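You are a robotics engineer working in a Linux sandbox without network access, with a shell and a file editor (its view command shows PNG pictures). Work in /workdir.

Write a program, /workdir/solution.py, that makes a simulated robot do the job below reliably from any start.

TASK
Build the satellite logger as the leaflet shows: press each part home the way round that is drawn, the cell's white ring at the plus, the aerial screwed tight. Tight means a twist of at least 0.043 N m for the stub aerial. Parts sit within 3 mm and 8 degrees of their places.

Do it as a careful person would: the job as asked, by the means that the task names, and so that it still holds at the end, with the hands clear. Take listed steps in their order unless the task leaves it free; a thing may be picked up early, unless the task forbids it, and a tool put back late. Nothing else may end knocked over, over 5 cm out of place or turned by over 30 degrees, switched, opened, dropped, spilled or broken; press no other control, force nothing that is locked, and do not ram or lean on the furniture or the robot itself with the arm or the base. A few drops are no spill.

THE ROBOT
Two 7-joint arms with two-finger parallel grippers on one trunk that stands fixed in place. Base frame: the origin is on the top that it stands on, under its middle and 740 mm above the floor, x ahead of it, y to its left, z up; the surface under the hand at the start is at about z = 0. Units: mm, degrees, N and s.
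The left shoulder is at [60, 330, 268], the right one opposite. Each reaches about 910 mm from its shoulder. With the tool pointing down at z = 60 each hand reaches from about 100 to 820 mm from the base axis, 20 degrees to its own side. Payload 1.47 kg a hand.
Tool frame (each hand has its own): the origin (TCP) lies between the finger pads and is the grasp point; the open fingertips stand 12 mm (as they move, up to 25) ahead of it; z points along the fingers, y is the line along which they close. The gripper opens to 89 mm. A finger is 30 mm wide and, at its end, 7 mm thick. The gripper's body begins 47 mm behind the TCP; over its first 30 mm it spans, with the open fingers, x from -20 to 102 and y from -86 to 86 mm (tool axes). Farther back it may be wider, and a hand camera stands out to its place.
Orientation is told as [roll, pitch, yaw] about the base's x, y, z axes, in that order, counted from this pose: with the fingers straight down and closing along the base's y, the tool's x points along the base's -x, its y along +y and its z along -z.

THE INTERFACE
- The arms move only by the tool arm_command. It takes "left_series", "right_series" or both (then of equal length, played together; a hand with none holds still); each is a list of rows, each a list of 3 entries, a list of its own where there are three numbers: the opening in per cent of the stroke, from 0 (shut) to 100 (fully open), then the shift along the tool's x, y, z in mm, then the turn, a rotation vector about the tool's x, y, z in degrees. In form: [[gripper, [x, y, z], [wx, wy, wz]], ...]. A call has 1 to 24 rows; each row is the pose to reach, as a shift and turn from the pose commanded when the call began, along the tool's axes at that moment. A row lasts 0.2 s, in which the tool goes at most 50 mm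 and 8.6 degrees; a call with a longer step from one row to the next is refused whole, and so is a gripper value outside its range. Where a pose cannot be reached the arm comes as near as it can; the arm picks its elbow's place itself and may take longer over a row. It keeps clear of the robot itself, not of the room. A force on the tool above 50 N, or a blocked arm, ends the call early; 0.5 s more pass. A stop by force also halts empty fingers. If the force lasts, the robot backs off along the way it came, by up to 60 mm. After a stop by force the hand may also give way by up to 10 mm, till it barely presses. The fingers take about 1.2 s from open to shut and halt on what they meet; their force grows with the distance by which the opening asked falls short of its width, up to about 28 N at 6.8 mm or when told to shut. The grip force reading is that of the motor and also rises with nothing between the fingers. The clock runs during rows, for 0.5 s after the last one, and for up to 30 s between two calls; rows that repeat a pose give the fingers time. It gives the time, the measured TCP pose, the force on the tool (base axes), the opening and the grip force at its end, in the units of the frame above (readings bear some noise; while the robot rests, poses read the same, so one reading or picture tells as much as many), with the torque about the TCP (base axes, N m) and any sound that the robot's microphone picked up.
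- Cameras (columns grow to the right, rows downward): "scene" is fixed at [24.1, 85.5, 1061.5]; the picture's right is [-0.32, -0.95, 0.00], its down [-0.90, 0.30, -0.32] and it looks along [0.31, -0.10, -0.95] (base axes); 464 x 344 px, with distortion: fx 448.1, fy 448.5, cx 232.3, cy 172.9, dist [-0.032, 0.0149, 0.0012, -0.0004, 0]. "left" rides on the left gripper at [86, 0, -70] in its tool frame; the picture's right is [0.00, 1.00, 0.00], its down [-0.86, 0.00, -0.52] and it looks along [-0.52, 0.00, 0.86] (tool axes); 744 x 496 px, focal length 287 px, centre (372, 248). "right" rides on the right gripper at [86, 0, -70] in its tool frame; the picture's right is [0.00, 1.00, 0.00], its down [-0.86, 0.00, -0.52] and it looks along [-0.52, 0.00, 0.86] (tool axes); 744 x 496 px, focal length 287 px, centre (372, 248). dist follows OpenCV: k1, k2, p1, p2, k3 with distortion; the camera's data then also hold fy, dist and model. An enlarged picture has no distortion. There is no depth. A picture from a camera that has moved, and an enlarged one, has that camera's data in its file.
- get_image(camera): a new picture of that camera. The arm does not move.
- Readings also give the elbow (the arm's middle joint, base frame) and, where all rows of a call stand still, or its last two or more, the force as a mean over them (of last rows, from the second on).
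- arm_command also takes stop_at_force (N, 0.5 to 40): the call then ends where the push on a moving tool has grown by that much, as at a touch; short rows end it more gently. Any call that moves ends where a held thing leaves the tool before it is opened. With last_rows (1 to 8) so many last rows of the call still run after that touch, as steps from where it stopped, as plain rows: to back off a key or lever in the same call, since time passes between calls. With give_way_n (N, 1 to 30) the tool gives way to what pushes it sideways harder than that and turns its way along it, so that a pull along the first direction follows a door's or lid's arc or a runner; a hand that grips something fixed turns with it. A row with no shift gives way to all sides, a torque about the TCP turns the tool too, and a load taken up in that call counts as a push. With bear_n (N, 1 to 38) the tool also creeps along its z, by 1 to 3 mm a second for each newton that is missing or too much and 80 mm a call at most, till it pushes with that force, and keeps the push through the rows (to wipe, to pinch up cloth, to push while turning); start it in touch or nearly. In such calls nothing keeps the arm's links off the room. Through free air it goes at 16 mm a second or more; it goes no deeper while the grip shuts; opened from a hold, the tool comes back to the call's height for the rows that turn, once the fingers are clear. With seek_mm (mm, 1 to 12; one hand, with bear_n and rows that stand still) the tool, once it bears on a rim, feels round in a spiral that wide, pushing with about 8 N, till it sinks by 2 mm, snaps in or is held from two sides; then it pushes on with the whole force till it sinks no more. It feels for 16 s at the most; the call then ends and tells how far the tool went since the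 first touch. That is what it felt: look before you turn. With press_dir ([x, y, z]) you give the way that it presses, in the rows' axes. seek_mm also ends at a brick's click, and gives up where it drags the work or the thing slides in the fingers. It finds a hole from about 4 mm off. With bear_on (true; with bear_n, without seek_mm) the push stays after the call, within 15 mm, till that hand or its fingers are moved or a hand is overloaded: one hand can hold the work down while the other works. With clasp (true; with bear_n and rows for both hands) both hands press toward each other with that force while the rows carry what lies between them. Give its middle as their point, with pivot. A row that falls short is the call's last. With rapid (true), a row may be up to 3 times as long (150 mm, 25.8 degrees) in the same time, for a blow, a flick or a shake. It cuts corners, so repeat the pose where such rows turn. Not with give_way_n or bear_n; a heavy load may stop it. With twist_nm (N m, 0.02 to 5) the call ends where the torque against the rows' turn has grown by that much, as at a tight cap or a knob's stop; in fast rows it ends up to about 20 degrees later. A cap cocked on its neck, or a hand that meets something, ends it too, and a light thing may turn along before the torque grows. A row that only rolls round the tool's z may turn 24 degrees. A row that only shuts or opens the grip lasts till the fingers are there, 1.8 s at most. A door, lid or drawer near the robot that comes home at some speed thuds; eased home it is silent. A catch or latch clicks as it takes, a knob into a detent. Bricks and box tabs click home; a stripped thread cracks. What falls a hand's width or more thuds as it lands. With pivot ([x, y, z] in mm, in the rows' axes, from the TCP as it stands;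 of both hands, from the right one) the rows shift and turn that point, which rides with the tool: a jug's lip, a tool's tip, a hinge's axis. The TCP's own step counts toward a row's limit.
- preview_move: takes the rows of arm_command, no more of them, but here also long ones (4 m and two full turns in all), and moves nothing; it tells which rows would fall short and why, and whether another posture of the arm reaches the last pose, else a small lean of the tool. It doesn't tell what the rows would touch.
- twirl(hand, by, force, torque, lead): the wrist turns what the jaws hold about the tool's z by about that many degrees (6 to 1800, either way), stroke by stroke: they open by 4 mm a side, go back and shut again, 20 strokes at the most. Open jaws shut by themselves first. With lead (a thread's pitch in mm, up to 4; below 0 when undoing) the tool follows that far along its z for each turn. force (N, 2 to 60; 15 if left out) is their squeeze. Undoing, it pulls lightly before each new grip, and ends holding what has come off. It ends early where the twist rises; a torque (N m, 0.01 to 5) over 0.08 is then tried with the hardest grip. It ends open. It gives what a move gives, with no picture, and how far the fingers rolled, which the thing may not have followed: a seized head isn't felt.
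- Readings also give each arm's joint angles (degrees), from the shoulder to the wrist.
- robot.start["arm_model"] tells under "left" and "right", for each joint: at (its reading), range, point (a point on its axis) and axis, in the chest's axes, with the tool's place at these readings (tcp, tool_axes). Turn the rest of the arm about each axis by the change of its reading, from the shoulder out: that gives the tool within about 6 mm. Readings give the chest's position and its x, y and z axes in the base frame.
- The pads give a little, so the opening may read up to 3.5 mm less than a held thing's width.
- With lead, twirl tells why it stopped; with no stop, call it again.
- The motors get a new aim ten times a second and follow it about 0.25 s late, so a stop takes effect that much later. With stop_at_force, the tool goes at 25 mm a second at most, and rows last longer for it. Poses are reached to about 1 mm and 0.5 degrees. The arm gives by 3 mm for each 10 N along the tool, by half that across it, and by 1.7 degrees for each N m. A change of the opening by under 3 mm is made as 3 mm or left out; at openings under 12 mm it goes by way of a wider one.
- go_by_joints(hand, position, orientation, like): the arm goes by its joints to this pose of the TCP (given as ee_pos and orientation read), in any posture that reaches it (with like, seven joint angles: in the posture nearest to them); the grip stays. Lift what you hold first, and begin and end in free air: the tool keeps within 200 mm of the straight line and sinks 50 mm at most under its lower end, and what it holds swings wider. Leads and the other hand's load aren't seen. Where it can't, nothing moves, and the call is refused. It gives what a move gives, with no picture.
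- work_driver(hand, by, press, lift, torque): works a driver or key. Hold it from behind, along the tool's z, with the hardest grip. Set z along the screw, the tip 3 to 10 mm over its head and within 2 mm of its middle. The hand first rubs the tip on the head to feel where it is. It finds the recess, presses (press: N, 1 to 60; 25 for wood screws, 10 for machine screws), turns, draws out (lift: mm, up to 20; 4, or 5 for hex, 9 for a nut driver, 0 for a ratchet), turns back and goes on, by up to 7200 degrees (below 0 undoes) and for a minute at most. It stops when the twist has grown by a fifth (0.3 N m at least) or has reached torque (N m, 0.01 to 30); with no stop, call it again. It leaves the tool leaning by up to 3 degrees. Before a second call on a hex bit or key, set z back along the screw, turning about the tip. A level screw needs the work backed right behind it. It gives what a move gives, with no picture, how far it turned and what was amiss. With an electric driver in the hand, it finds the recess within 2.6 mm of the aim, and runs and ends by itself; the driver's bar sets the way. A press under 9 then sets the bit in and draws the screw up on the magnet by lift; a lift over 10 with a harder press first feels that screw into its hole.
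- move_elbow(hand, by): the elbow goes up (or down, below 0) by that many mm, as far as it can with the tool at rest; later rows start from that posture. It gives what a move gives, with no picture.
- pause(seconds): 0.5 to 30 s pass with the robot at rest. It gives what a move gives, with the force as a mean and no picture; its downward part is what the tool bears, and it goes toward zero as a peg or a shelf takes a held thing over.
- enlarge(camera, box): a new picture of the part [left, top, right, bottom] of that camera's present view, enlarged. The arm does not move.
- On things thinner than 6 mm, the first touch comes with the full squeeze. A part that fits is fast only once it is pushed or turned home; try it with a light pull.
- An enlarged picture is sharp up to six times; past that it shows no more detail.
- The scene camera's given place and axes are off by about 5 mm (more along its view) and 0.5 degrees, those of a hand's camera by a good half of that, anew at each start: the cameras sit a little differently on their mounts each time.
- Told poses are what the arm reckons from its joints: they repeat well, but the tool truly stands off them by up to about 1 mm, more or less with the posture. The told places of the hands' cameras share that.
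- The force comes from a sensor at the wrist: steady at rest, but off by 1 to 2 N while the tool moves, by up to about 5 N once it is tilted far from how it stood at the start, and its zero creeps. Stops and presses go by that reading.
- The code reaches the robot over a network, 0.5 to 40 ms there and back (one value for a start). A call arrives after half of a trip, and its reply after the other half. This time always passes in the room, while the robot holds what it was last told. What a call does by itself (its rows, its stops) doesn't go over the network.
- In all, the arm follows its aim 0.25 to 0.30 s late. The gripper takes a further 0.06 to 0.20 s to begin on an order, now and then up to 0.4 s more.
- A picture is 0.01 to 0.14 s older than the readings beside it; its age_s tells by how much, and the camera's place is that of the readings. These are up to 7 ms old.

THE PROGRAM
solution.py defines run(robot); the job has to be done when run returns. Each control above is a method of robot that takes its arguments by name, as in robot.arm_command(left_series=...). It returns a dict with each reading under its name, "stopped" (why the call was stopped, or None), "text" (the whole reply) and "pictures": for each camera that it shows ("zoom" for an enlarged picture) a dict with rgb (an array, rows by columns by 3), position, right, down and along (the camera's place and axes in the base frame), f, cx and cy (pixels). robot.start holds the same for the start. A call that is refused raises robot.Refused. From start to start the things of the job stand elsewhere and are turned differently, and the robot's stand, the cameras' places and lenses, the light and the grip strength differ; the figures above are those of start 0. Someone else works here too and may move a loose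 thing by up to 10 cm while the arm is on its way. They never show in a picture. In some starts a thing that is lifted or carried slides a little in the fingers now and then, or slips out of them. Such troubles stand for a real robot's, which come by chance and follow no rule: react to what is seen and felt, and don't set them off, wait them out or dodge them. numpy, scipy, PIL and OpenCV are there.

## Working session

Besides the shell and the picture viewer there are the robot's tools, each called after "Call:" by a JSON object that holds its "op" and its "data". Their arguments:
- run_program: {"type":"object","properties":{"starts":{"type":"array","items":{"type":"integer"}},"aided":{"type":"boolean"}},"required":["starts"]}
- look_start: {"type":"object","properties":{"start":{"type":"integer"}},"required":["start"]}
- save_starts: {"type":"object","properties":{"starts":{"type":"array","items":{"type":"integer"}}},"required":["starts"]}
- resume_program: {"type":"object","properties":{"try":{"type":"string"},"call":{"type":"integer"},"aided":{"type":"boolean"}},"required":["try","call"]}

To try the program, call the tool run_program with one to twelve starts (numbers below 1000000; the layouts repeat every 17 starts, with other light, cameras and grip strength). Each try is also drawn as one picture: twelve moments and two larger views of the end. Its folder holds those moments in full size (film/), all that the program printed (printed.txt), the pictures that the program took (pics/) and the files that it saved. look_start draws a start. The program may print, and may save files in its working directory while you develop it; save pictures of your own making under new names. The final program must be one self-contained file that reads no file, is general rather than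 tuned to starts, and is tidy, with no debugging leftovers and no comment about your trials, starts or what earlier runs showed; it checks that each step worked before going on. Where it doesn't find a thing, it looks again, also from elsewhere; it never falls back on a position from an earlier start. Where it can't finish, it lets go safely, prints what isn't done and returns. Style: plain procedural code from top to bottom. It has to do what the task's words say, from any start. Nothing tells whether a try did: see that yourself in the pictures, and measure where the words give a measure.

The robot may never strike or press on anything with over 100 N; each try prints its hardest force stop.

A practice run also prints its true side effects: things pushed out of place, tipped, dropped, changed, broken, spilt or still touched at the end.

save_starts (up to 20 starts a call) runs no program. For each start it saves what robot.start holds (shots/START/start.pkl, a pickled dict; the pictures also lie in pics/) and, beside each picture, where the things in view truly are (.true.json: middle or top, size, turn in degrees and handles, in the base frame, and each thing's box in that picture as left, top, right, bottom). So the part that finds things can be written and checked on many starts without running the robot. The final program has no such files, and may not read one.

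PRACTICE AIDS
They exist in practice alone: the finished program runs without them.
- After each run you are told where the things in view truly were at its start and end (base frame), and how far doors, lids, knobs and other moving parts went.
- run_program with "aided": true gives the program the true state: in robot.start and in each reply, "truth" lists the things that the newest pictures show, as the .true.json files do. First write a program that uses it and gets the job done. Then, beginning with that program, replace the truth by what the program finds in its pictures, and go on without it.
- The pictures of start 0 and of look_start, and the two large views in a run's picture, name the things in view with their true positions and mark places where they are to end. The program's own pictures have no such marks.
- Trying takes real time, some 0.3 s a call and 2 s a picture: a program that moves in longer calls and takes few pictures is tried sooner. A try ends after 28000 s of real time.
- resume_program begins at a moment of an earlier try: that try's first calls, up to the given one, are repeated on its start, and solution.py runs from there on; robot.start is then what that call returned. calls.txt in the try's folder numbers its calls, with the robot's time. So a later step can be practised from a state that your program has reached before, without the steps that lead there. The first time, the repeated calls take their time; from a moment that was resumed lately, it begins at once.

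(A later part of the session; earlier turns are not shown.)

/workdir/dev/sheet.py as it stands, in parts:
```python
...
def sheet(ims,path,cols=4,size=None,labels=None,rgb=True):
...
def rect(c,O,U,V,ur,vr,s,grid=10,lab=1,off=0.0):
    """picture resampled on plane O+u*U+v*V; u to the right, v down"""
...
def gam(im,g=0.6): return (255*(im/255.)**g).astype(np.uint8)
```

Call:
{"op": "run_program", "data": {"starts": [0], "aided": true}}

```text
start 0: the program ran to its end; ended at 71 s after 68 calls; force stops 0; side effects: none; picture: runs/007_start0/film.png
truly, at the start (base frame, mm): carrier board middle [308.0, -68.0, 29.0], turned -90.0 degrees; logger controller middle [189.0, 85.0, 6.0], turned 179.0 degrees; logger display middle [253.0, 177.0, 18.0], turned -90.0 degrees; satellite receiver middle [202.0, 298.0, 16.0], turned -24.0 degrees; motion sensor middle [333.0, 107.0, 18.0], turned -90.0 degrees; memory module middle [149.0, -5.0, 6.0], turned -66.0 degrees; radio module middle [272.0, 291.0, 15.0], turned 1.0 degrees; charging module middle [363.0, -449.0, 14.0], turned 110.0 degrees; menu encoder middle [206.0, -354.0, 16.0], turned 129.0 degrees; screw terminal middle [447.0, -216.0, 15.0], turned -85.0 degrees; screw terminal middle [233.0, -256.0, 15.0], turned 12.0 degrees; menu knob middle [278.0, -327.0, 16.0], turned 32.0 degrees; stub aerial middle [323.0, -383.0, 36.0], turned -90.0 degrees; logger cell middle [367.0, -337.0, 17.0], turned -177.0 degrees; logger work board middle [338.0, -68.0, 9.0], turned -90.0 degrees; leaflet middle [608.0, -62.0, 133.0], turned -89.0 degrees
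truly, at the end (base frame, mm): carrier board middle [308.0, -68.0, 29.0], turned -90.0 degrees; logger controller middle [189.0, 85.0, 6.0], turned 179.0 degrees; logger display middle [253.0, 177.0, 18.0], turned -90.0 degrees; satellite receiver middle [202.0, 298.0, 16.0], turned -24.0 degrees; motion sensor middle [333.0, 107.0, 18.0], turned -90.0 degrees; memory module middle [149.0, -5.0, 6.0], turned -66.0 degrees; radio module middle [272.0, 291.0, 15.0], turned 1.0 degrees; charging module middle [363.0, -449.0, 14.0], turned 110.0 degrees; menu encoder middle [206.0, -354.0, 16.0], turned 129.0 degrees; screw terminal middle [447.0, -216.0, 15.0], turned -85.0 degrees; screw terminal middle [233.0, -256.0, 15.0], turned 12.0 degrees; menu knob middle [278.0, -327.0, 16.0], turned 32.0 degrees; stub aerial middle [323.0, -383.0, 36.0], turned -90.0 degrees; logger cell middle [367.0, -337.0, 17.0], turned -177.0 degrees; blue work t-shirt middle [351.0, -577.0, 44.0], its own corners (two of the hem, then the upper outer ends) [[343.0, -483.0, 3.0], [370.0, -588.0, 2.0], [222.0, -496.0, 12.0], [410.0, -508.0, 1.0]], the middle of its top edge [319.0, -687.0, 5.0], 12% lying open; logger work board middle [338.0, -68.0, 9.0], turned -90.0 degrees
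[167.9, -115.4, -49.7, 132.3, -83.6, 136.2, -175.3] [0.1, 0.1, -0.2] 33.7
view [-13.2  20.7  58. ] [0.0, 0.1, 108.7] [167.6, -115.6, -49.8, 132.6, -83.6, 136.2, -175.3] [0.1, 0.1, -0.1] 34.5
   c [-14.2  21.2  57.8] [-0.4, 0.4, 109.2] [167.8, -115.3, -49.9, 132.8, -83.8, 136.2, -175.5] [0.1, 0.1, -0.1] 35.3
view [ 0.1 -0.8 -0.8] [-0.5, 0.1, -60.1] [132.4, -82.1, -62.9, 136.8, -63.9, 102.2, -25.9] [-0.1, 0.2, -0.3] 40.3
   c [-0.7  0.3  0.3] [0.3, 0.0, -60.1] [132.2, -82.1, -62.5, 137.3, -64.2, 101.9, -25.7] [-0.2, 0.3, -0.2] 41.0
view [-0.1  0.6  0.2] [0.0, -0.1, -60.1] [135.5, -83.7, -73.7, 141.5, -73.3, 95.2, -21.3] [0.0, 0.0, 0.0] 42.0
   c [-0.1 -0.7  0.3] [0.1, 0.0, -60.1] [135.1, -83.9, -73.6, 141.8, -73.3, 95.2, -21.3] [0.0, 0.1, 0.0] 42.8
view [-0.8  0.4  0. ] [0.0, 0.0, 0.0] [49.3, 6.1, 5.0, 116.1, -0.7, 57.8, -125.3] [-0.3, 0.5, 0.4] 47.9
   c [ 0.5 -0.2  0.1] [0.0, 0.0, 0.0] [49.3, 6.3, 5.0, 115.9, -0.6, 57.8, -125.4] [-0.1, 0.3, 0.2] 48.6
view [ 0.3 -0.1  0. ] [0.0, -0.1, 0.0] [50.4, 9.2, 6.7, 124.9, -1.6, 46.0, -121.8] [0.1, 0.6, 0.0] 49.6
   c [0.4 0.2 0.1] [0.0, 0.0, 0.0] [50.4, 9.1, 6.7, 124.9, -1.5, 46.0, -121.9] [0.1, 0.5, 0.1] 50.4
view [-0.1  0.   0. ] [0.1, -0.1, -59.8] [19.2, 12.3, 41.7, 111.8, -9.6, 59.2, -174.6] [-0.2, 0.2, 0.3] 52.7
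   c [-0.3 -0.2 -0.2] [-0.1, 0.1, -60.4] [19.3, 12.4, 41.6, 111.7, -9.4, 59.4, -175.3] [-0.1, 0.3, 0.3] 53.4
view [-0.3  0.5 -0.2] [-0.1, 0.0, -59.8] [18.5, 12.9, 40.7, 123.8, -11.3, 47.0, -173.5] [-0.1, 0.3, 0.2] 54.4
   c [0.5 0.1 0. ] [-0.1, 0.0, -59.9] [18.5, 13.0, 40.7, 123.6, -11.4, 47.0, -173.6] [-0.1, 0.4, 0.3] 55.2
view [  6.4   5.5 -15.3] [0.1, -0.1, -106.0] [1.1, 98.7, 118.7, 111.2, -88.1, 119.8, -175.5] [-0.1, 0.2, 0.3] 57.3
   c [  5.9   5.7 -16.5] [0.1, 0.1, -106.1] [1.0, 98.7, 118.6, 111.4, -88.1, 119.8, -175.5] [0.0, 0.1, 0.2] 58.1
view [ -9.1 -20.2  53.5] [0.1, 0.1, -106.1] [1.1, 98.7, 118.6, 111.4, -88.1, 119.8, -175.5] [-0.2, 0.4, 0.2] 58.9
   c [ -9.1 -20.2  53.5] [0.1, 0.1, -106.1] [1.1, 98.7, 118.6, 111.4, -88.1, 119.8, -175.5] [-0.1, 0.2, 0.1] 59.6
view [-0.2  0.3  0.4] [0.0, 0.1, 60.2] [-11.4, 96.7, 119.6, 117.2, -81.9, 119.2, -13.6] [0.0, 0.1, 0.1] 64.4
   c [-0.2  0.2  0.2] [0.0, 0.1, 60.0] [-11.4, 96.7, 119.6, 117.2, -82.0, 119.2, -13.8] [0.0, 0.3, 0.2] 65.2
view [ 0.5 -0.2 -0.3] [0.3, -0.3, 60.0] [-11.5, 98.2, 109.2, 119.5, -87.5, 111.0, -12.9] [-0.2, 0.2, 0.3] 66.1
   c [-0.7  0.4 -0.3] [-0.3, 0.2, 59.9] [-12.1, 98.5, 109.2, 120.6, -88.0, 110.5, -12.7] [-0.1, 0.3, 0.3] 66.9
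```

```bash
cd /workdir; cat runs/007_start0/printed.txt | head -20
```

```text
move [ 5.7  1.6 19.5] [0.0, -0.1, 77.2] [120.3, -115.9, -52.1, 144.4, -74.7, 132.5, -175.5] [0.1, 0.0, 0.0] 4.7
zero [ 5.7  1.6 19.4] [0.0, 0.0, 77.1] [120.3, -115.8, -52.2, 144.4, -74.7, 132.5, -175.4] [0.0, 0.1, 0.1] 5.4
zero [ 5.7  1.6 19.4] [0.0, 0.0, 77.1] [120.3, -115.8, -52.2, 144.4, -74.7, 132.5, -175.4] [0.1, 0.0, 0.0] 6.2
zero [ 5.7  1.6 19.4] [0.0, 0.0, 77.1] [120.3, -115.8, -52.2, 144.4, -74.7, 132.5, -175.4] [0.0, 0.0, 0.0] 6.9
pause [ 5.7  1.6 19.4] [0.0, 0.0, 77.1] [120.3, -115.8, -52.2, 144.4, -74.7, 132.5, -175.4] [0.0, 0.0, 0.0] 9.4
corr [ 4.6  1.9 19.2] [0.0, 0.0, 77.1] [120.3, -115.8, -52.2, 144.5, -74.6, 132.4, -175.3] [0.0, 0.0, 0.1] 10.2
corr [ 5.1  3.3 19.3] [0.0, 0.5, 77.6] [120.8, -115.3, -52.3, 144.1, -74.5, 132.5, -175.4] [-0.1, 0.2, -0.1] 10.9
corr [ 3.8  3.6 19.2] [0.0, 0.5, 77.6] [120.7, -115.3, -52.3, 144.3, -74.3, 132.5, -175.2] [0.1, 0.1, 0.0] 11.7
x+.3 [ 3.9  3.6 19.2] [0.0, 0.5, 77.6] [120.7, -115.3, -52.3, 144.3, -74.3, 132.5, -175.2] [0.0, 0.1, -0.1] 12.5
x+.3 [ 3.9  3.6 19.2] [0.0, 0.5, 77.6] [120.7, -115.3, -52.3, 144.3, -74.3, 132.5, -175.2] [0.0, 0.2, 0.1] 13.2
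x+.3 [ 3.4  2.8 19.2] [0.0, 0.5, 77.6] [120.5, -115.4, -52.3, 144.4, -74.3, 132.5, -175.3] [0.1, 0.1, 0.2] 14.0
x-.3 [ 3.4  2.8 19.2] [0.0, 0.5, 77.6] [120.5, -115.4, -52.3, 144.4, -74.3, 132.5, -175.3] [0.1, 0.1, 0.1] 14.7
x-.3 [ 4.   3.4 19.1] [0.0, 0.5, 77.6] [120.7, -115.2, -52.4, 144.3, -74.3, 132.4, -175.3] [0.0, 0.2, 0.1] 15.5
x-.3 [ 4.   3.4 19.1] [0.0, 0.5, 77.6] [120.7, -115.3, -52.4, 144.3, -74.3, 132.4, -175.3] [0.1, 0.1, 0.0] 16.3
grip 44.9 [ 4.   3.4 19. ] [0.0, 0.5, 77.6] [120.7, -115.3, -52.4, 144.3, -74.3, 132.4, -175.3] [0.0, 0.1, 0.1] 17.8
grip 22.1 [ 4.   3.4 19. ] [0.0, 0.5, 77.6] [120.7, -115.3, -52.4, 144.3, -74.3, 132.4, -175.3] [-0.1, 0.2, -0.1] 19.2
grip 88.8 [ 4.   3.4 18.9] [0.0, 0.5, 77.6] [120.7, -115.3, -52.4, 144.3, -74.3, 132.4, -175.3] [0.0, 0.3, 0.0] 21.1
view [-1.   0.4  0.5] [0.1, -0.1, 0.1] [140.2, -81.4, -65.4, 130.4, -67.2, 102.4, -85.1] [0.1, 0.2, 0.0] 23.8
   c [-0.2  0.  -0.7] [0.1, -0.1, 0.2] [140.1, -81.5, -65.5, 130.4, -67.3, 102.3, -85.4] [0.0, 0.1, 0.0] 24.6
view [-0.9 -0.6  0.4] [-0.4, 0.0, 0.2] [138.0, -85.4, -73.8, 139.6, -74.4, 97.2, -80.9] [-0.1, 0.4, -0.3] 25.6
```

View /workdir/runs/007_start0/film.png

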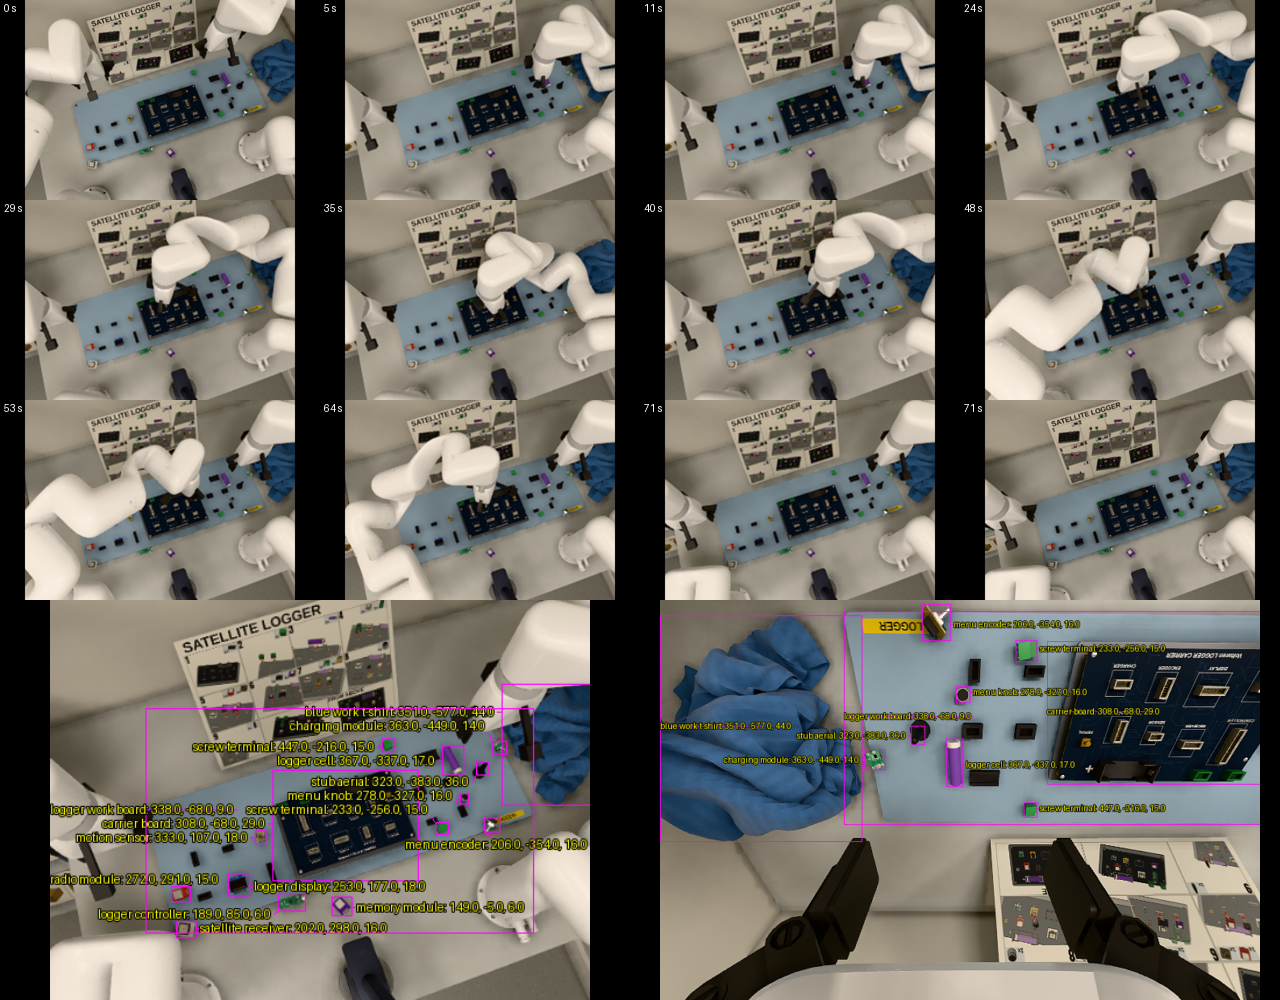

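```bash
cd /workdir; python3 -c "
import sys; sys.path.insert(0,'dev')
from sheet import *; import pickle
o=pickle.load(open('runs/005_start0/carr.pkl','rb'))
a,b=o[0][1],o[2][1]
for z in range(18,32,1):
    A=rect(a,[308,-68,z],[0,-1,0],[-1,0,0],(-100,100),(-45,20),2,0).astype(float).mean(2); B=rect(b,[308,-68,z],[0,-1,0],[-1,0,0],(-100,100),(-45,20),2,0).astype(float).mean(2)
    print(z, round(np.corrcoef(A.ravel(),B.ravel())[0,1],3), end='; ')
A=rect(o[1][1],[308,-68,25],[0,-1,0],[-1,0,0],(-135,135),(-90,25),6,10); B=rect(o[3][1],[308,-68,25],[0,-1,0],[-1,0,0],(-135,135),(-5,90),6,10)
cv2.imwrite('tmp/a.png',gam(np.vstack([A,B]),.7)[...,::-1])
"
```

```text
18 0.309; 19 0.31; 20 0.31; 21 0.309; 22 0.305; 23 0.304; 24 0.302; 25 0.307; 26 0.307; 27 0.31; 28 0.309; 29 0.314; 30 0.321; 31 0.33; 
```

View /workdir/tmp/a.png

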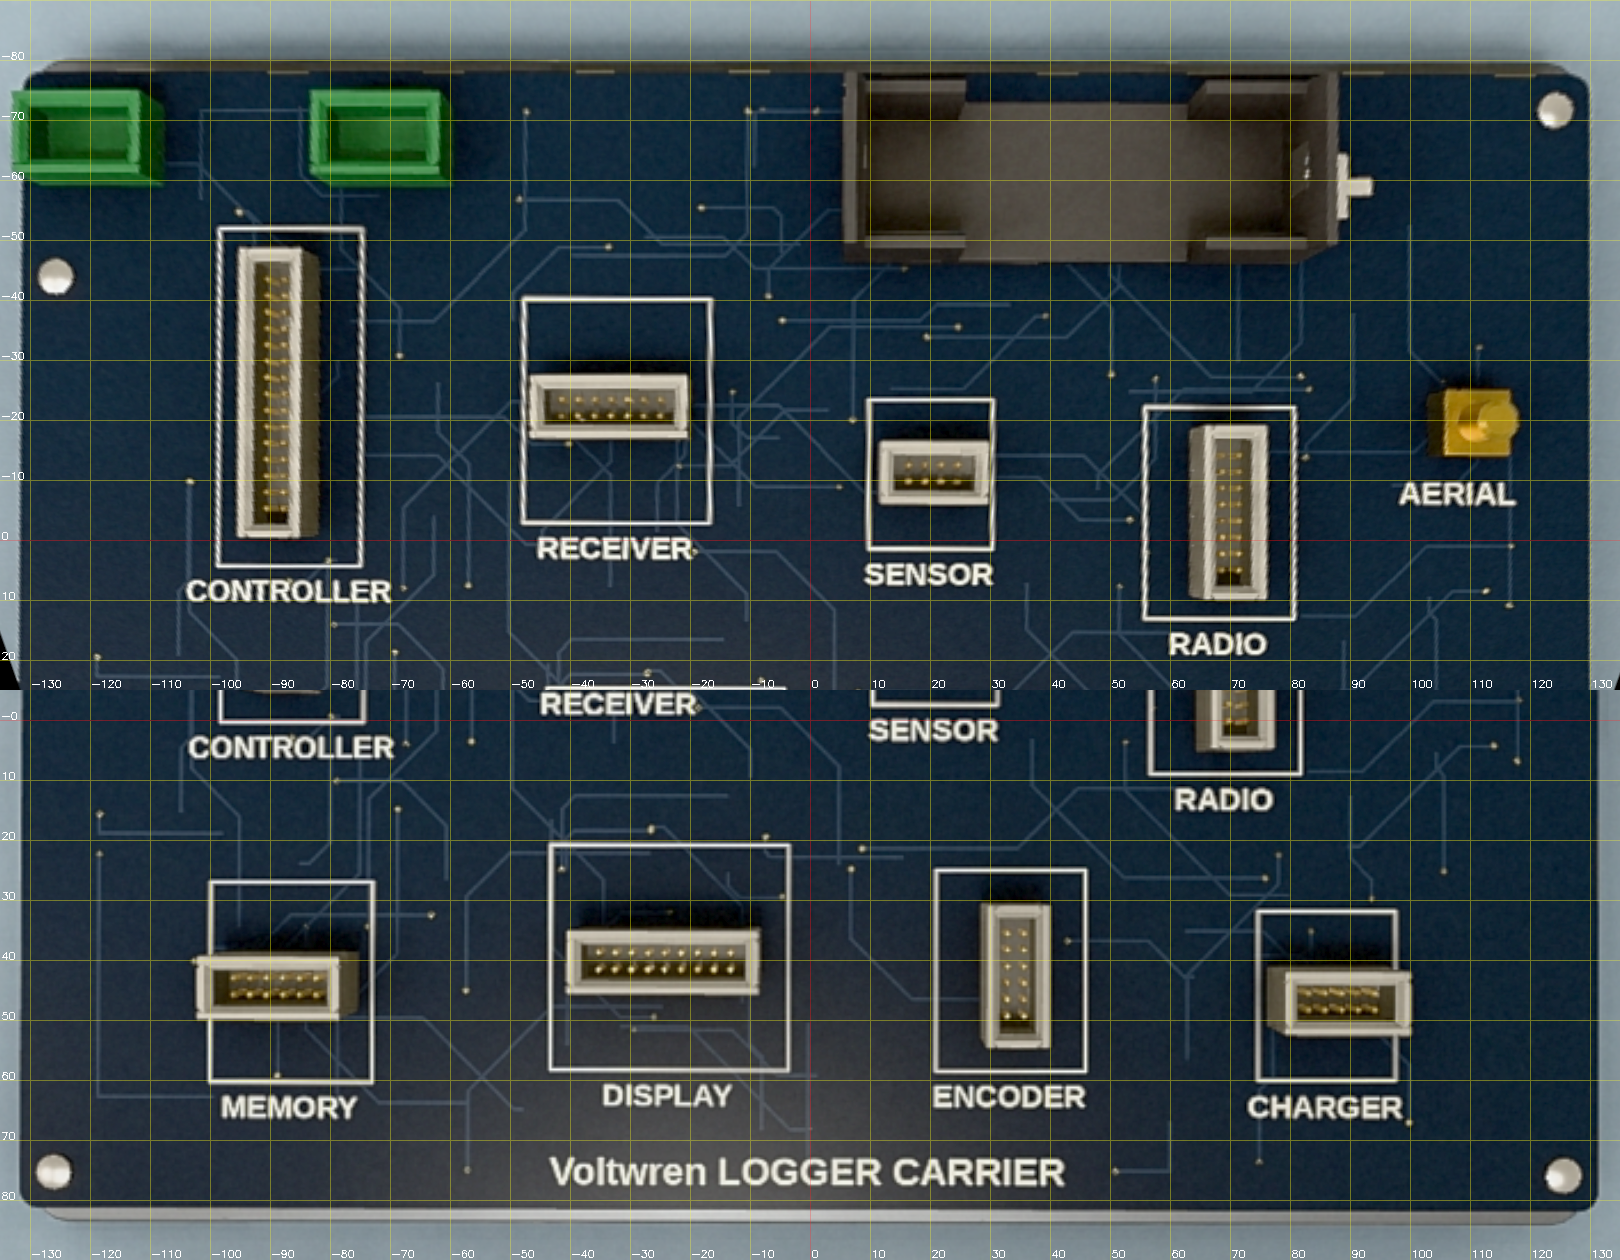

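```bash
cd /workdir
cat > dev/kin.py <<'EOF'
import numpy as np
import cv2
from types import SimpleNamespace
from scipy.spatial.transform import Rotation

HANDS = ("left", "right")
SIDE = {"left": 1, "right": -1}
W = SimpleNamespace()


def frame(position=(0, 0, 0), rotation=None):
    T = np.eye(4)
    T[:3, 3] = position
    if rotation is not None:
        T[:3, :3] = rotation
    return T


def turn(axis, degrees):
    """Rotation matrix about "x", "y" or "z"."""
    return Rotation.from_euler(axis, degrees, degrees=True).as_matrix()


def apply(T, points):
    return np.asarray(points, float) @ T[:3, :3].T + T[:3, 3]


def shifted(T, shift):
    return frame(T[:3, 3] + shift, T[:3, :3])


def nudge(T, step):
    """T moved in its own axes by three shifts (mm) and a rotation vector (rad)."""
    return T @ frame(step[:3], Rotation.from_rotvec(step[3:]).as_matrix())


def step_between(A, B):
    D = np.linalg.inv(A) @ B
    return np.r_[D[:3, 3], Rotation.from_matrix(D[:3, :3]).as_rotvec()]


def angle_between(a, b):
    return np.degrees(np.arctan2(np.linalg.norm(np.cross(a, b)), np.dot(a, b)))


DOWN = np.diag([-1.0, 1.0, -1.0])


def pointing_down(position, yaw):
    return frame(position, turn("z", yaw) @ DOWN)


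def call(name, **arguments):
    reply = getattr(W.robot, name)(**arguments)
    W.readings.update(reply)
    return reply


def tool(hand):
    angles = W.readings[hand + "_orientation"]
    return frame(W.readings[hand + "_ee_pos"], turn("xyz", angles) @ DOWN)


def joints(hand):
    return np.array(W.readings[hand + "_joint angles"], float)


def forward(hand, q):
    """Tool pose and Jacobian at these joint angles."""
    model = W.robot.start["arm_model"][hand]
    T = frame(W.robot.start["chest position"])
    points, axes = [], []
    for point, axis, change in zip(model["point"], model["axis"], np.radians(q - model["at"])):
        points.append(apply(T, point))
        axes.append(T[:3, :3] @ axis)
        R = cv2.Rodrigues(np.array(axis) / np.linalg.norm(axis) * change)[0]
        T = T @ frame(point - R @ point, R)
    u, _, vt = np.linalg.svd(np.array(model["tool_axes"]).T)
    T = T @ frame(model["tcp"], u @ vt)
    return T, np.hstack([np.cross(axes, T[:3, 3] - points), axes]).T


def inverse(hand, T, q):
    """Joint angles for a tool pose with the elbow up, found from q; None if out of reach."""
    q = np.array(q, float)
    scale = np.array([1, 1, 1, 300, 300, 300])
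    for _ in range(40):
        now, J = forward(hand, q)
        spin = cv2.Rodrigues(T[:3, :3] @ now[:3, :3].T)[0].ravel()
        error = np.r_[np.r_[T[:3, 3] - now[:3, 3], spin] * scale, -np.radians(q[2]) * 300]
        if np.linalg.norm(error) < 0.5:
            return q
        J = np.vstack([J * scale[:, None], np.eye(7)[2] * 300])
        step = np.degrees(np.linalg.solve(J.T @ J + 100 * np.eye(7), J.T @ error))
        q += step * min(1, 25 / np.abs(step).max())
    return None


def bearing(hand, position):
    return np.degrees(np.arctan2(position[1] - 330 * SIDE[hand], position[0] - 60))


def posture(hand, T):
    """The natural joint angles for a tool pose; None if out of reach."""
    azimuth = bearing(hand, T[:3, 3])
    level = Rotation.align_vectors([[0, 0, -1]], [T[:3, 2]])[0].as_matrix() @ T[:3, 0]
    wrist = SIDE[hand] * (np.degrees(np.arctan2(level[1], level[0])) - azimuth)
    q = inverse(hand, T, [-SIDE[hand] * azimuth, 0, 0, 120, 0, 60, wrist])
    if q is not None:
        q[6] = (q[6] + 180) % 360 - 180
    return q
EOF
cat > tmp/k.py <<'EOF'
exec(open('dev/kin.py').read())
import pickle,time
for s in range(17):
    d=pickle.load(open(f'shots/{s}/start.pkl','rb'))
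    W.robot=SimpleNamespace(start=d); W.readings=dict(d)
    print(s, d['left_joint angles'], d['right_joint angles'])
d=pickle.load(open(f'shots/0/start.pkl','rb'))
W.robot=SimpleNamespace(start=d); W.readings=dict(d)
print(np.round(forward('left',np.array([49.3, 6.1, 5.0, 116.1, -0.7, 57.8, -125.3]))[0],2))
t=time.time()
for h in HANDS:
  for p,y in (([348,-68,190],0),([348,-68,30],90),([200,330*SIDE[h],30],170),([170,330*SIDE[h],30],170),([70,-239*SIDE[h],30],0),([300,430*SIDE[h],300],90*SIDE[h])):
    q=posture(h,pointing_down(p,y)); print(h,p,y,None if q is None else np.round(q))
print(time.time()-t)
EOF
python3 tmp/k.py
```

```text
0 [38.7, -16.8, -14.9, 126.3, -4.5, 69.9, -154.1] [74.9, -40.8, -45.6, 130.9, -28.2, 81.3, -138.2]
1 [35.7, -25.8, -15.6, 122.2, -6.8, 82.8, -157.4] [83.4, -17.1, -51.3, 120.5, -14.1, 71.0, -142.0]
2 [-26.2, -9.3, 4.9, 120.6, 0.9, 68.7, 158.4] [11.2, 21.0, 27.3, 84.4, -9.7, 76.9, -140.9]
3 [61.1, -23.4, -22.8, 121.9, -9.0, 80.0, -138.4] [80.2, -31.1, -48.4, 124.8, -23.3, 78.0, -138.7]
4 [61.3, -24.9, -23.5, 124.6, -9.8, 78.6, -138.2] [90.5, -44.5, -54.4, 116.0, -34.7, 93.1, -136.4]
5 [39.3, -12.8, -13.7, 124.6, -3.3, 67.9, -152.8] [77.2, -37.6, -43.5, 121.0, -24.9, 88.4, -139.0]
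6 [82.2, -41.6, -47.2, 124.2, -29.3, 87.3, -135.1] [38.0, -10.7, 1.4, 114.0, 0.3, 76.8, -140.6]
7 [40.3, -8.9, 0.4, 113.5, 0.1, 75.4, -139.4] [-77.7, -15.3, -1.8, 118.1, -0.5, 77.3, 100.7]
8 [-38.0, -30.6, 16.8, 125.6, 8.5, 83.9, 155.7] [42.2, 5.3, 7.8, 93.8, -0.7, 81.0, -129.9]
9 [61.5, -29.0, -23.4, 120.9, -11.1, 86.1, -138.6] [89.3, -47.5, -55.7, 124.4, -37.5, 87.8, -133.9]
10 [60.9, -23.9, -23.2, 125.8, -9.5, 76.6, -138.3] [62.7, -36.9, -25.2, 125.4, -14.8, 88.8, -137.6]
11 [40.0, -11.3, -13.1, 120.3, -2.7, 70.7, -152.0] [61.2, -41.0, -24.5, 127.4, -15.8, 90.9, -138.0]
12 [45.5, -30.5, -37.5, 132.3, -18.8, 73.5, -162.5] [26.8, 3.5, 9.1, 108.0, -0.6, 68.5, -143.9]
13 [60.6, -15.3, -31.9, 119.5, -8.3, 73.7, -148.1] [76.8, -30.7, -46.1, 125.2, -22.1, 78.1, -140.2]
14 [45.4, 6.4, 5.3, 99.2, -0.6, 74.5, -129.2] [-66.4, -18.9, 32.4, 114.9, 10.1, 81.3, 143.0]
15 [61.8, -31.9, -24.7, 126.4, -12.9, 83.3, -138.0] [60.9, -27.1, -23.3, 124.0, -10.5, 81.3, -138.5]
16 [-57.9, -24.9, 46.4, 125.7, 18.5, 73.0, 160.1] [36.6, -9.2, 3.3, 105.4, 0.5, 83.8, -140.2]
[[ -1.    -0.     0.   347.58]
 [ -0.     1.     0.   -67.32]
 [ -0.     0.    -1.   190.24]
 [  0.     0.     0.     1.  ]]
left [348, -68, 190] 0 [  54.    6.   -0.  116.   -0.   58. -126.]
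left [348, -68, 30] 90 [ 54.  23.  -0. 124.  -0.  34. -36.]
left [200, 330, 30] 170 [  0. -70.  -0. 196.   0.  54. -10.]
left [170, 330, 30] 170 None
left [70, -239, 30] 0 [ 89.  34.   0. 104.  -0.  42. -91.]
left [300, 430, 300] 90 [ -23.  -44.    0.  142.    0.   82. -113.]
right [348, -68, 190] 0 [  42.  -13.   -0.  137.    0.   56. -138.]
right [348, -68, 30] 90 [ 42.   8.   0. 146.   0.  26. 132.]
right [200, -330, 30] 170 [ -0. -70.  -0. 196.   0.  54.  10.]
right [170, -330, 30] 170 None
right [70, 239, 30] 0 [ 89.  34.  -0. 104.   0.  42. -91.]
right [300, -430, 300] -90 [ -23.  -44.   -0.  142.    0.   82. -113.]
0.05026435852050781
```

```bash
cd /workdir; cat > dev/t2.py <<'EOF'
def rows_for(hand, poses, grip):
    start = tool(hand); rows=[]
    for T in poses:
        s = step_between(start, T)
        rows.append([grip, s[:3].tolist(), np.degrees(s[3:]).tolist()])
    return rows
def run(robot):
    W.robot=robot; W.readings=dict(robot.start)
    for h in HANDS:
        T=pointing_down([300,430*SIDE[h],300],90*SIDE[h])
        r=call('go_by_joints',hand=h,position=T[:3,3].tolist(),orientation=[0,0,90*SIDE[h]],like=posture(h,T).tolist())
        print(r['stopped'],r['t'],r[h+'_joint angles'],r[h+'_ee_pos'])
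    h='right'
    T=pointing_down([340,-330,200],-180)
    r=call('go_by_joints',hand=h,position=T[:3,3].tolist(),orientation=[0,0,-180],like=posture(h,T).tolist())
    print(r['stopped'],r['t'],r[h+'_joint angles'],r[h+'_ee_pos'])
    for z in (30,180):
      for tilt in (0,15,30) if z==30 else (0,):
        for rad in (100,130,160,190,220,250):
            T=frame([60+rad,-330,z],turn('y',tilt)@turn('z',180)@DOWN)
            q=posture(h,T)
            r=robot.preview_move(right_series=rows_for(h,[shifted(T,[50,0,60]),T],40))
            print(z,tilt,rad,None if q is None else np.round(q[[1,3,5]]),r['text'][:150])
    for p in ([70,239,30],[49,148,30],[62,-150,30],[97,-112,30],[86,57,30],[103,-39,30],[179,352,30],[190,323,30]):
      for yaw in (-180,-90,0):
        T=pointing_down(p,yaw); q=posture(h,T)
        r=robot.preview_move(right_series=rows_for(h,[pointing_down([300,p[1]*0.5,200],-90+(yaw+180)/2-90*(yaw==-180)),shifted(T,[60,0,100]),T],40))
        print(p,yaw,None if q is None else np.round(q[[1,3,5,6]]),r['text'][:150])
EOF
cat dev/kin.py dev/t2.py > solution.py
```

```text
(no output)
```

Call:
{"op": "run_program", "data": {"starts": [0], "aided": true}}

```text
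start 0: the program ran to its end; ended at 8 s after 51 calls; force stops 0; side effects: none; picture: runs/008_start0/film.png
truly, at the start (base frame, mm): carrier board middle [308.0, -68.0, 29.0], turned -90.0 degrees; logger controller middle [189.0, 85.0, 6.0], turned 179.0 degrees; logger display middle [253.0, 177.0, 18.0], turned -90.0 degrees; satellite receiver middle [202.0, 298.0, 16.0], turned -24.0 degrees; motion sensor middle [333.0, 107.0, 18.0], turned -90.0 degrees; memory module middle [149.0, -5.0, 6.0], turned -66.0 degrees; radio module middle [272.0, 291.0, 15.0], turned 1.0 degrees; charging module middle [363.0, -449.0, 14.0], turned 110.0 degrees; menu encoder middle [206.0, -354.0, 16.0], turned 129.0 degrees; screw terminal middle [447.0, -216.0, 15.0], turned -85.0 degrees; screw terminal middle [233.0, -256.0, 15.0], turned 12.0 degrees; menu knob middle [278.0, -327.0, 16.0], turned 32.0 degrees; stub aerial middle [323.0, -383.0, 36.0], turned -90.0 degrees; logger cell middle [367.0, -337.0, 17.0], turned -177.0 degrees; logger work board middle [338.0, -68.0, 9.0], turned -90.0 degrees; leaflet middle [608.0, -62.0, 133.0], turned -89.0 degrees
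truly, at the end (base frame, mm): carrier board middle [308.0, -68.0, 29.0], turned -90.0 degrees; logger controller middle [189.0, 85.0, 6.0], turned 179.0 degrees; logger display middle [253.0, 177.0, 18.0], turned -90.0 degrees; satellite receiver middle [202.0, 298.0, 16.0], turned -24.0 degrees; motion sensor middle [333.0, 107.0, 18.0], turned -90.0 degrees; memory module middle [149.0, -5.0, 6.0], turned -66.0 degrees; radio module middle [272.0, 291.0, 15.0], turned 1.0 degrees; charging module middle [363.0, -449.0, 14.0], turned 110.0 degrees; menu encoder middle [206.0, -354.0, 16.0], turned 129.0 degrees; screw terminal middle [447.0, -216.0, 15.0], turned -85.0 degrees; screw terminal middle [233.0, -256.0, 15.0], turned 12.0 degrees; menu knob middle [278.0, -327.0, 16.0], turned 32.0 degrees; stub aerial middle [323.0, -383.0, 36.0], turned -90.0 degrees; logger cell middle [367.0, -337.0, 17.0], turned -177.0 degrees; blue work t-shirt middle [351.0, -577.0, 44.0], its own corners (two of the hem, then the upper outer ends) [[343.0, -483.0, 3.0], [370.0, -588.0, 2.0], [222.0, -496.0, 12.0], [410.0, -508.0, 1.0]], the middle of its top edge [319.0, -687.0, 5.0], 12% lying open; logger work board middle [338.0, -68.0, 9.0], turned -90.0 degrees
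meet the other arm; short by 5.0 mm and 0.0 degrees; another posture of the arm reaches th
[49, 148, 30] -90 [ 21. 127.  33.   1.] right hand would fall short: row 2, 3 (row 2: the arm would meet the other arm; short by 72.0 mm and 16.0 degrees; another posture of the arm reaches 
[49, 148, 30] 0 [ 21. 127.  33. -89.] right hand would fall short: row 3 (row 3: the arm would meet the other arm; short by 68.0 mm and 0.0 degrees; no clear posture reaches the last pose 
[62, -150, 30] -180 [-38. 187.  31.  89.] right hand would fall short: row 3 (row 3: the arm would meet the robot's body; short by 27.0 mm and 0.0 degrees; another posture of the arm reaches t
[62, -150, 30] -90 [-38. 187.  31.  -1.] every row is in reach
[62, -150, 30] 0 [-38. 187.  31. -91.] every row is in reach
[97, -112, 30] -180 [-23. 179.  24.  80.] every row is in reach
[97, -112, 30] -90 [-23. 179.  24. -10.] every row is in reach
[97, -112, 30] 0 [ -23.  179.   24. -100.] every row is in reach
[86, 57, 30] -180 [  8. 146.  26.  86.] every row is in reach
[86, 57, 30] -90 [  8. 146.  26.  -4.] every row is in reach
[86, 57, 30] 0 [  8. 146.  26. -94.] every row is in reach
[103, -39, 30] -180 [ -7. 165.  22.  82.] every row is in reach
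[103, -39, 30] -90 [ -7. 165.  22.  -8.] every row is in reach
[103, -39, 30] 0 [ -7. 165.  22. -98.] every row is in reach
[179, 352, 30] -180 [59. 60. 61. 80.] right hand would fall short: row 2, 3 (row 2: the arm would meet the other arm; short by 65.0 mm and 0.0 degrees; no clear posture reaches the last po
[179, 352, 30] -90 [ 59.  60.  61. -10.] right hand would fall short: row 2, 3 (row 2: the arm would meet the other arm; short by 66.0 mm and 16.0 degrees; no clear posture reaches the last p
[179, 352, 30] 0 [  59.   60.   61. -100.] right hand would fall short: row 2, 3 (row 2: the arm would meet the other arm; short by 67.0 mm and 0.0 degrees; no clear posture reaches the last po
[190, 323, 30] -180 [52. 72. 56. 79.] right hand would fall short: row 2 (row 2: the arm would meet the other arm; short by 33.0 mm and 0.0 degrees; no clear posture reaches the last pose 
[190, 323, 30] -90 [ 52.  72.  56. -11.] right hand would fall short: row 2, 3 (row 2: the arm would meet the other arm; short by 33.0 mm and 8.0 degrees; no clear posture reaches the last po
[190, 323, 30] 0 [  52.   72.   56. -101.] right hand would fall short: row 2, 3 (row 2: the arm would meet the other arm; short by 34.0 mm and 0.0 degrees; no clear posture reaches the last po
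```

```bash
cd /workdir; head -32 runs/008_start0/printed.txt | sed 's/right hand would fall short//; s/(1 is at the shoulder)//'
```

```text
None 2.0 [-22.0, -44.0, -0.5, 141.6, -0.4, 82.4, -112.1] [299.7, 430.2, 299.7]
None 4.6 [-22.2, -44.1, -0.2, 141.6, -0.4, 82.3, -112.3] [299.9, -430.2, 300.1]
None 7.6 [0.0, -37.3, 0.2, 154.2, 0.0, 63.2, 0.0] [340.0, -329.6, 199.7]
30 0 100 None : row 2 (row 2: joint 2, 4 at its end ; short by 77.0 mm and 0.0 degrees; no clear posture reaches th
30 0 130 [-95. 201.  74.] : row 2 (row 2: joint 2, 4 at its end ; short by 50.0 mm and 0.0 degrees; another posture of the arm 
30 0 160 [-50. 191.  38.] : row 2 (row 2: the arm would meet the robot's body; short by 29.0 mm and 0.0 degrees; another posture of the arm reaches t
30 0 190 [-33. 185.  28.] every row is in reach
30 0 220 [-23. 179.  24.] every row is in reach
30 0 250 [-16. 173.  22.] every row is in reach
30 15 100 [-51. 190.  57.] : row 2 (row 2: joint 4 at its end ; short by 10.0 mm and 0.0 degrees; no clear posture reaches the l
30 15 130 [-36. 183.  47.] every row is in reach
30 15 160 [-25. 178.  43.] every row is in reach
30 15 190 [-17. 172.  41.] every row is in reach
30 15 220 [-11. 166.  40.] every row is in reach
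30 15 250 [ -6. 160.  40.] every row is in reach
30 30 100 [-21. 176.  55.] every row is in reach
30 30 130 [-14. 171.  53.] every row is in reach
30 30 160 [ -8. 165.  53.] every row is in reach
30 30 190 [ -3. 159.  54.] every row is in reach
30 30 220 [  2. 153.  55.] every row is in reach
30 30 250 [  6. 147.  57.] every row is in reach
180 0 100 [-97. 176. 101.] : row 2 (row 2: the arm would meet the robot's body; short by 37.0 mm and 0.0 degrees; no clear posture reaches the last po
180 0 130 [-85. 174.  91.] every row is in reach
180 0 160 [-74. 172.  81.] every row is in reach
180 0 190 [-63. 169.  74.] every row is in reach
180 0 220 [-53. 166.  67.] every row is in reach
180 0 250 [-44. 161.  63.] every row is in reach
[70, 239, 30] -180 [ 34. 104.  42.  89.] : row 2, 3 (row 2: the arm would meet the other arm; short by 74.0 mm and 0.0 degrees; no clear posture reaches the last po
[70, 239, 30] -90 [ 34. 104.  42.  -1.] : row 2, 3 (row 2: the arm would meet the other arm; short by 67.0 mm and 14.0 degrees; no clear posture reaches the last p
[70, 239, 30] 0 [ 34. 104.  42. -91.] : row 2, 3 (row 2: the arm would meet the other arm; short by 93.0 mm and 0.0 degrees; no clear posture reaches the last po
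[49, 148, 30] -180 [ 21. 127.  33.  91.] : row 2, 3 (row 2: the arm would meet the other arm; short by 5.0 mm and 0.0 degrees; another posture of the arm reaches th
[49, 148, 30] -90 [ 21. 127.  33.   1.] : row 2, 3 (row 2: the arm would meet the other arm; short by 72.0 mm and 16.0 degrees; another posture of the arm reaches 
```

```bash
cd /workdir; cat > dev/t3.py <<'EOF'
import pickle
def run(robot):
    W.robot=robot; W.readings=dict(robot.start)
    out=[]
    for h in HANDS:
        for p,yaw in (([300,430*SIDE[h],400],90*SIDE[h]),([260,480*SIDE[h],400],130*SIDE[h])):
            T=pointing_down(p,yaw)
            r=call('go_by_joints',hand=h,position=T[:3,3].tolist(),orientation=[0,0,yaw],like=posture(h,T).tolist())
            out.append(call('get_image',camera=h)['pictures'][h])
    out.append(call('get_image',camera='scene')['pictures']['scene'])
    pickle.dump(out,open('room.pkl','wb'))
EOF
cat dev/kin.py dev/t3.py > solution.py
```

```text
(no output)
```

Call:
{"op": "run_program", "data": {"starts": [7,12], "aided": true}}

```text
start 7: the program ran to its end; ended at 9 s after 9 calls; force stops 0; side effects: none; picture: runs/009_start7/film.png
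truly, at the start (base frame, mm): carrier board middle [308.0, -168.0, 29.0], turned -90.0 degrees; logger controller middle [87.0, 147.0, 6.0], turned -121.0 degrees; logger display middle [253.0, 77.0, 18.0], turned -90.0 degrees; satellite receiver middle [229.0, 169.0, 16.0], turned 60.0 degrees; motion sensor middle [333.0, 7.0, 18.0], turned -90.0 degrees; memory module middle [379.0, 90.0, 14.0], turned -136.0 degrees; radio module middle [352.0, 199.0, 15.0], turned 99.0 degrees; charging module middle [286.0, -546.0, 14.0], turned -56.0 degrees; menu encoder middle [328.0, -516.0, 16.0], turned 136.0 degrees; screw terminal middle [444.0, -248.0, 15.0], turned 171.0 degrees; screw terminal middle [147.0, -392.0, 7.0], turned 155.0 degrees; menu knob middle [190.0, -234.0, 8.0], turned 24.0 degrees; stub aerial middle [323.0, -483.0, 36.0], turned -90.0 degrees; logger cell middle [425.0, -450.0, 17.0], turned 112.0 degrees; leaflet middle [602.0, -115.0, 133.0], turned -89.0 degrees; blue work t-shirt middle [351.0, -677.0, 44.0], its own corners (two of the hem, then the upper outer ends) [[342.0, -583.0, 3.0], [370.0, -688.0, 2.0], [221.0, -596.0, 12.0], [410.0, -608.0, 1.0]], the middle of its top edge [318.0, -787.0, 5.0], 12% lying open
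truly, at the end (base frame, mm): carrier board middle [308.0, -168.0, 29.0], turned -90.0 degrees; logger controller middle [87.0, 147.0, 6.0], turned -121.0 degrees; logger display middle [253.0, 77.0, 18.0], turned -90.0 degrees; satellite receiver middle [229.0, 169.0, 16.0], turned 60.0 degrees; motion sensor middle [333.0, 7.0, 18.0], turned -90.0 degrees; memory module middle [379.0, 90.0, 14.0], turned -136.0 degrees; radio module middle [352.0, 199.0, 15.0], turned 99.0 degrees; charging module middle [286.0, -546.0, 14.0], turned -56.0 degrees; menu encoder middle [328.0, -516.0, 16.0], turned 136.0 degrees; screw terminal middle [444.0, -248.0, 15.0], turned 171.0 degrees; screw terminal middle [147.0, -392.0, 7.0], turned 155.0 degrees; menu knob middle [190.0, -234.0, 8.0], turned 24.0 degrees; stub aerial middle [323.0, -483.0, 36.0], turned -90.0 degrees; logger cell middle [425.0, -450.0, 17.0], turned 112.0 degrees; blue work t-shirt middle [351.0, -677.0, 44.0], its own corners (two of the hem, then the upper outer ends) [[342.0, -583.0, 3.0], [370.0, -688.0, 2.0], [221.0, -596.0, 12.0], [410.0, -608.0, 1.0]], the middle of its top edge [318.0, -787.0, 5.0], 12% lying open

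start 12: the program ran to its end; ended at 6 s after 9 calls; force stops 0; side effects: none; picture: runs/009_start12/film.png
truly, at the start (base frame, mm): carrier board middle [308.0, 82.0, 29.0], turned -90.0 degrees; logger controller middle [49.0, 148.0, 6.0], turned 33.0 degrees; logger display middle [253.0, 327.0, 18.0], turned -90.0 degrees; satellite receiver middle [223.0, 441.0, 16.0], turned 87.0 degrees; motion sensor middle [333.0, 257.0, 18.0], turned -90.0 degrees; memory module middle [389.0, 443.0, 14.0], turned 55.0 degrees; radio module middle [115.0, 105.0, 7.0], turned 63.0 degrees; charging module middle [384.0, -272.0, 14.0], turned 129.0 degrees; menu encoder middle [273.0, -145.0, 16.0], turned -107.0 degrees; screw terminal middle [411.0, -114.0, 15.0], turned 44.0 degrees; screw terminal middle [320.0, -298.0, 15.0], turned 122.0 degrees; menu knob middle [103.0, -39.0, 8.0], turned -122.0 degrees; stub aerial middle [323.0, -233.0, 36.0], turned -90.0 degrees; logger cell middle [410.0, -172.0, 17.0], turned -147.0 degrees; leaflet middle [607.0, 33.0, 133.0], turned -91.0 degrees; logger work board middle [338.0, 82.0, 9.0], turned -90.0 degrees
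truly, at the end (base frame, mm): carrier board middle [308.0, 82.0, 29.0], turned -90.0 degrees; logger controller middle [49.0, 148.0, 6.0], turned 33.0 degrees; logger display middle [253.0, 327.0, 18.0], turned -90.0 degrees; satellite receiver middle [223.0, 441.0, 16.0], turned 87.0 degrees; motion sensor middle [333.0, 257.0, 18.0], turned -90.0 degrees; memory module middle [389.0, 443.0, 14.0], turned 55.0 degrees; radio module middle [115.0, 105.0, 7.0], turned 63.0 degrees; charging module middle [384.0, -272.0, 14.0], turned 129.0 degrees; menu encoder middle [273.0, -145.0, 16.0], turned -107.0 degrees; screw terminal middle [411.0, -114.0, 15.0], turned 44.0 degrees; screw terminal middle [320.0, -298.0, 15.0], turned 122.0 degrees; menu knob middle [103.0, -39.0, 8.0], turned -122.0 degrees; stub aerial middle [323.0, -233.0, 36.0], turned -90.0 degrees; logger cell middle [410.0, -172.0, 17.0], turned -147.0 degrees; blue work t-shirt middle [351.0, -427.0, 44.0], its own corners (two of the hem, then the upper outer ends) [[343.0, -333.0, 3.0], [370.0, -438.0, 2.0], [221.0, -346.0, 12.0], [410.0, -358.0, 1.0]], the middle of its top edge [319.0, -537.0, 5.0], 12% lying open
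```

```bash
cd /workdir; python3 -c "
import sys,glob; sys.path.insert(0,'dev')
from sheet import *; import pickle
I=[]
for f in sorted(glob.glob('runs/*/room.pkl')):
    o=pickle.load(open(f,'rb'))
    for k in (0,2):
        I.append(rect(o[k],[0,0,0],[0,-1,0],[-1,0,0],(-1100,-200) if k==0 else (200,1100),(-900,200),0.45,100))
sheet(I,'tmp/a.png',4)
"
```

```text
(no output)
```

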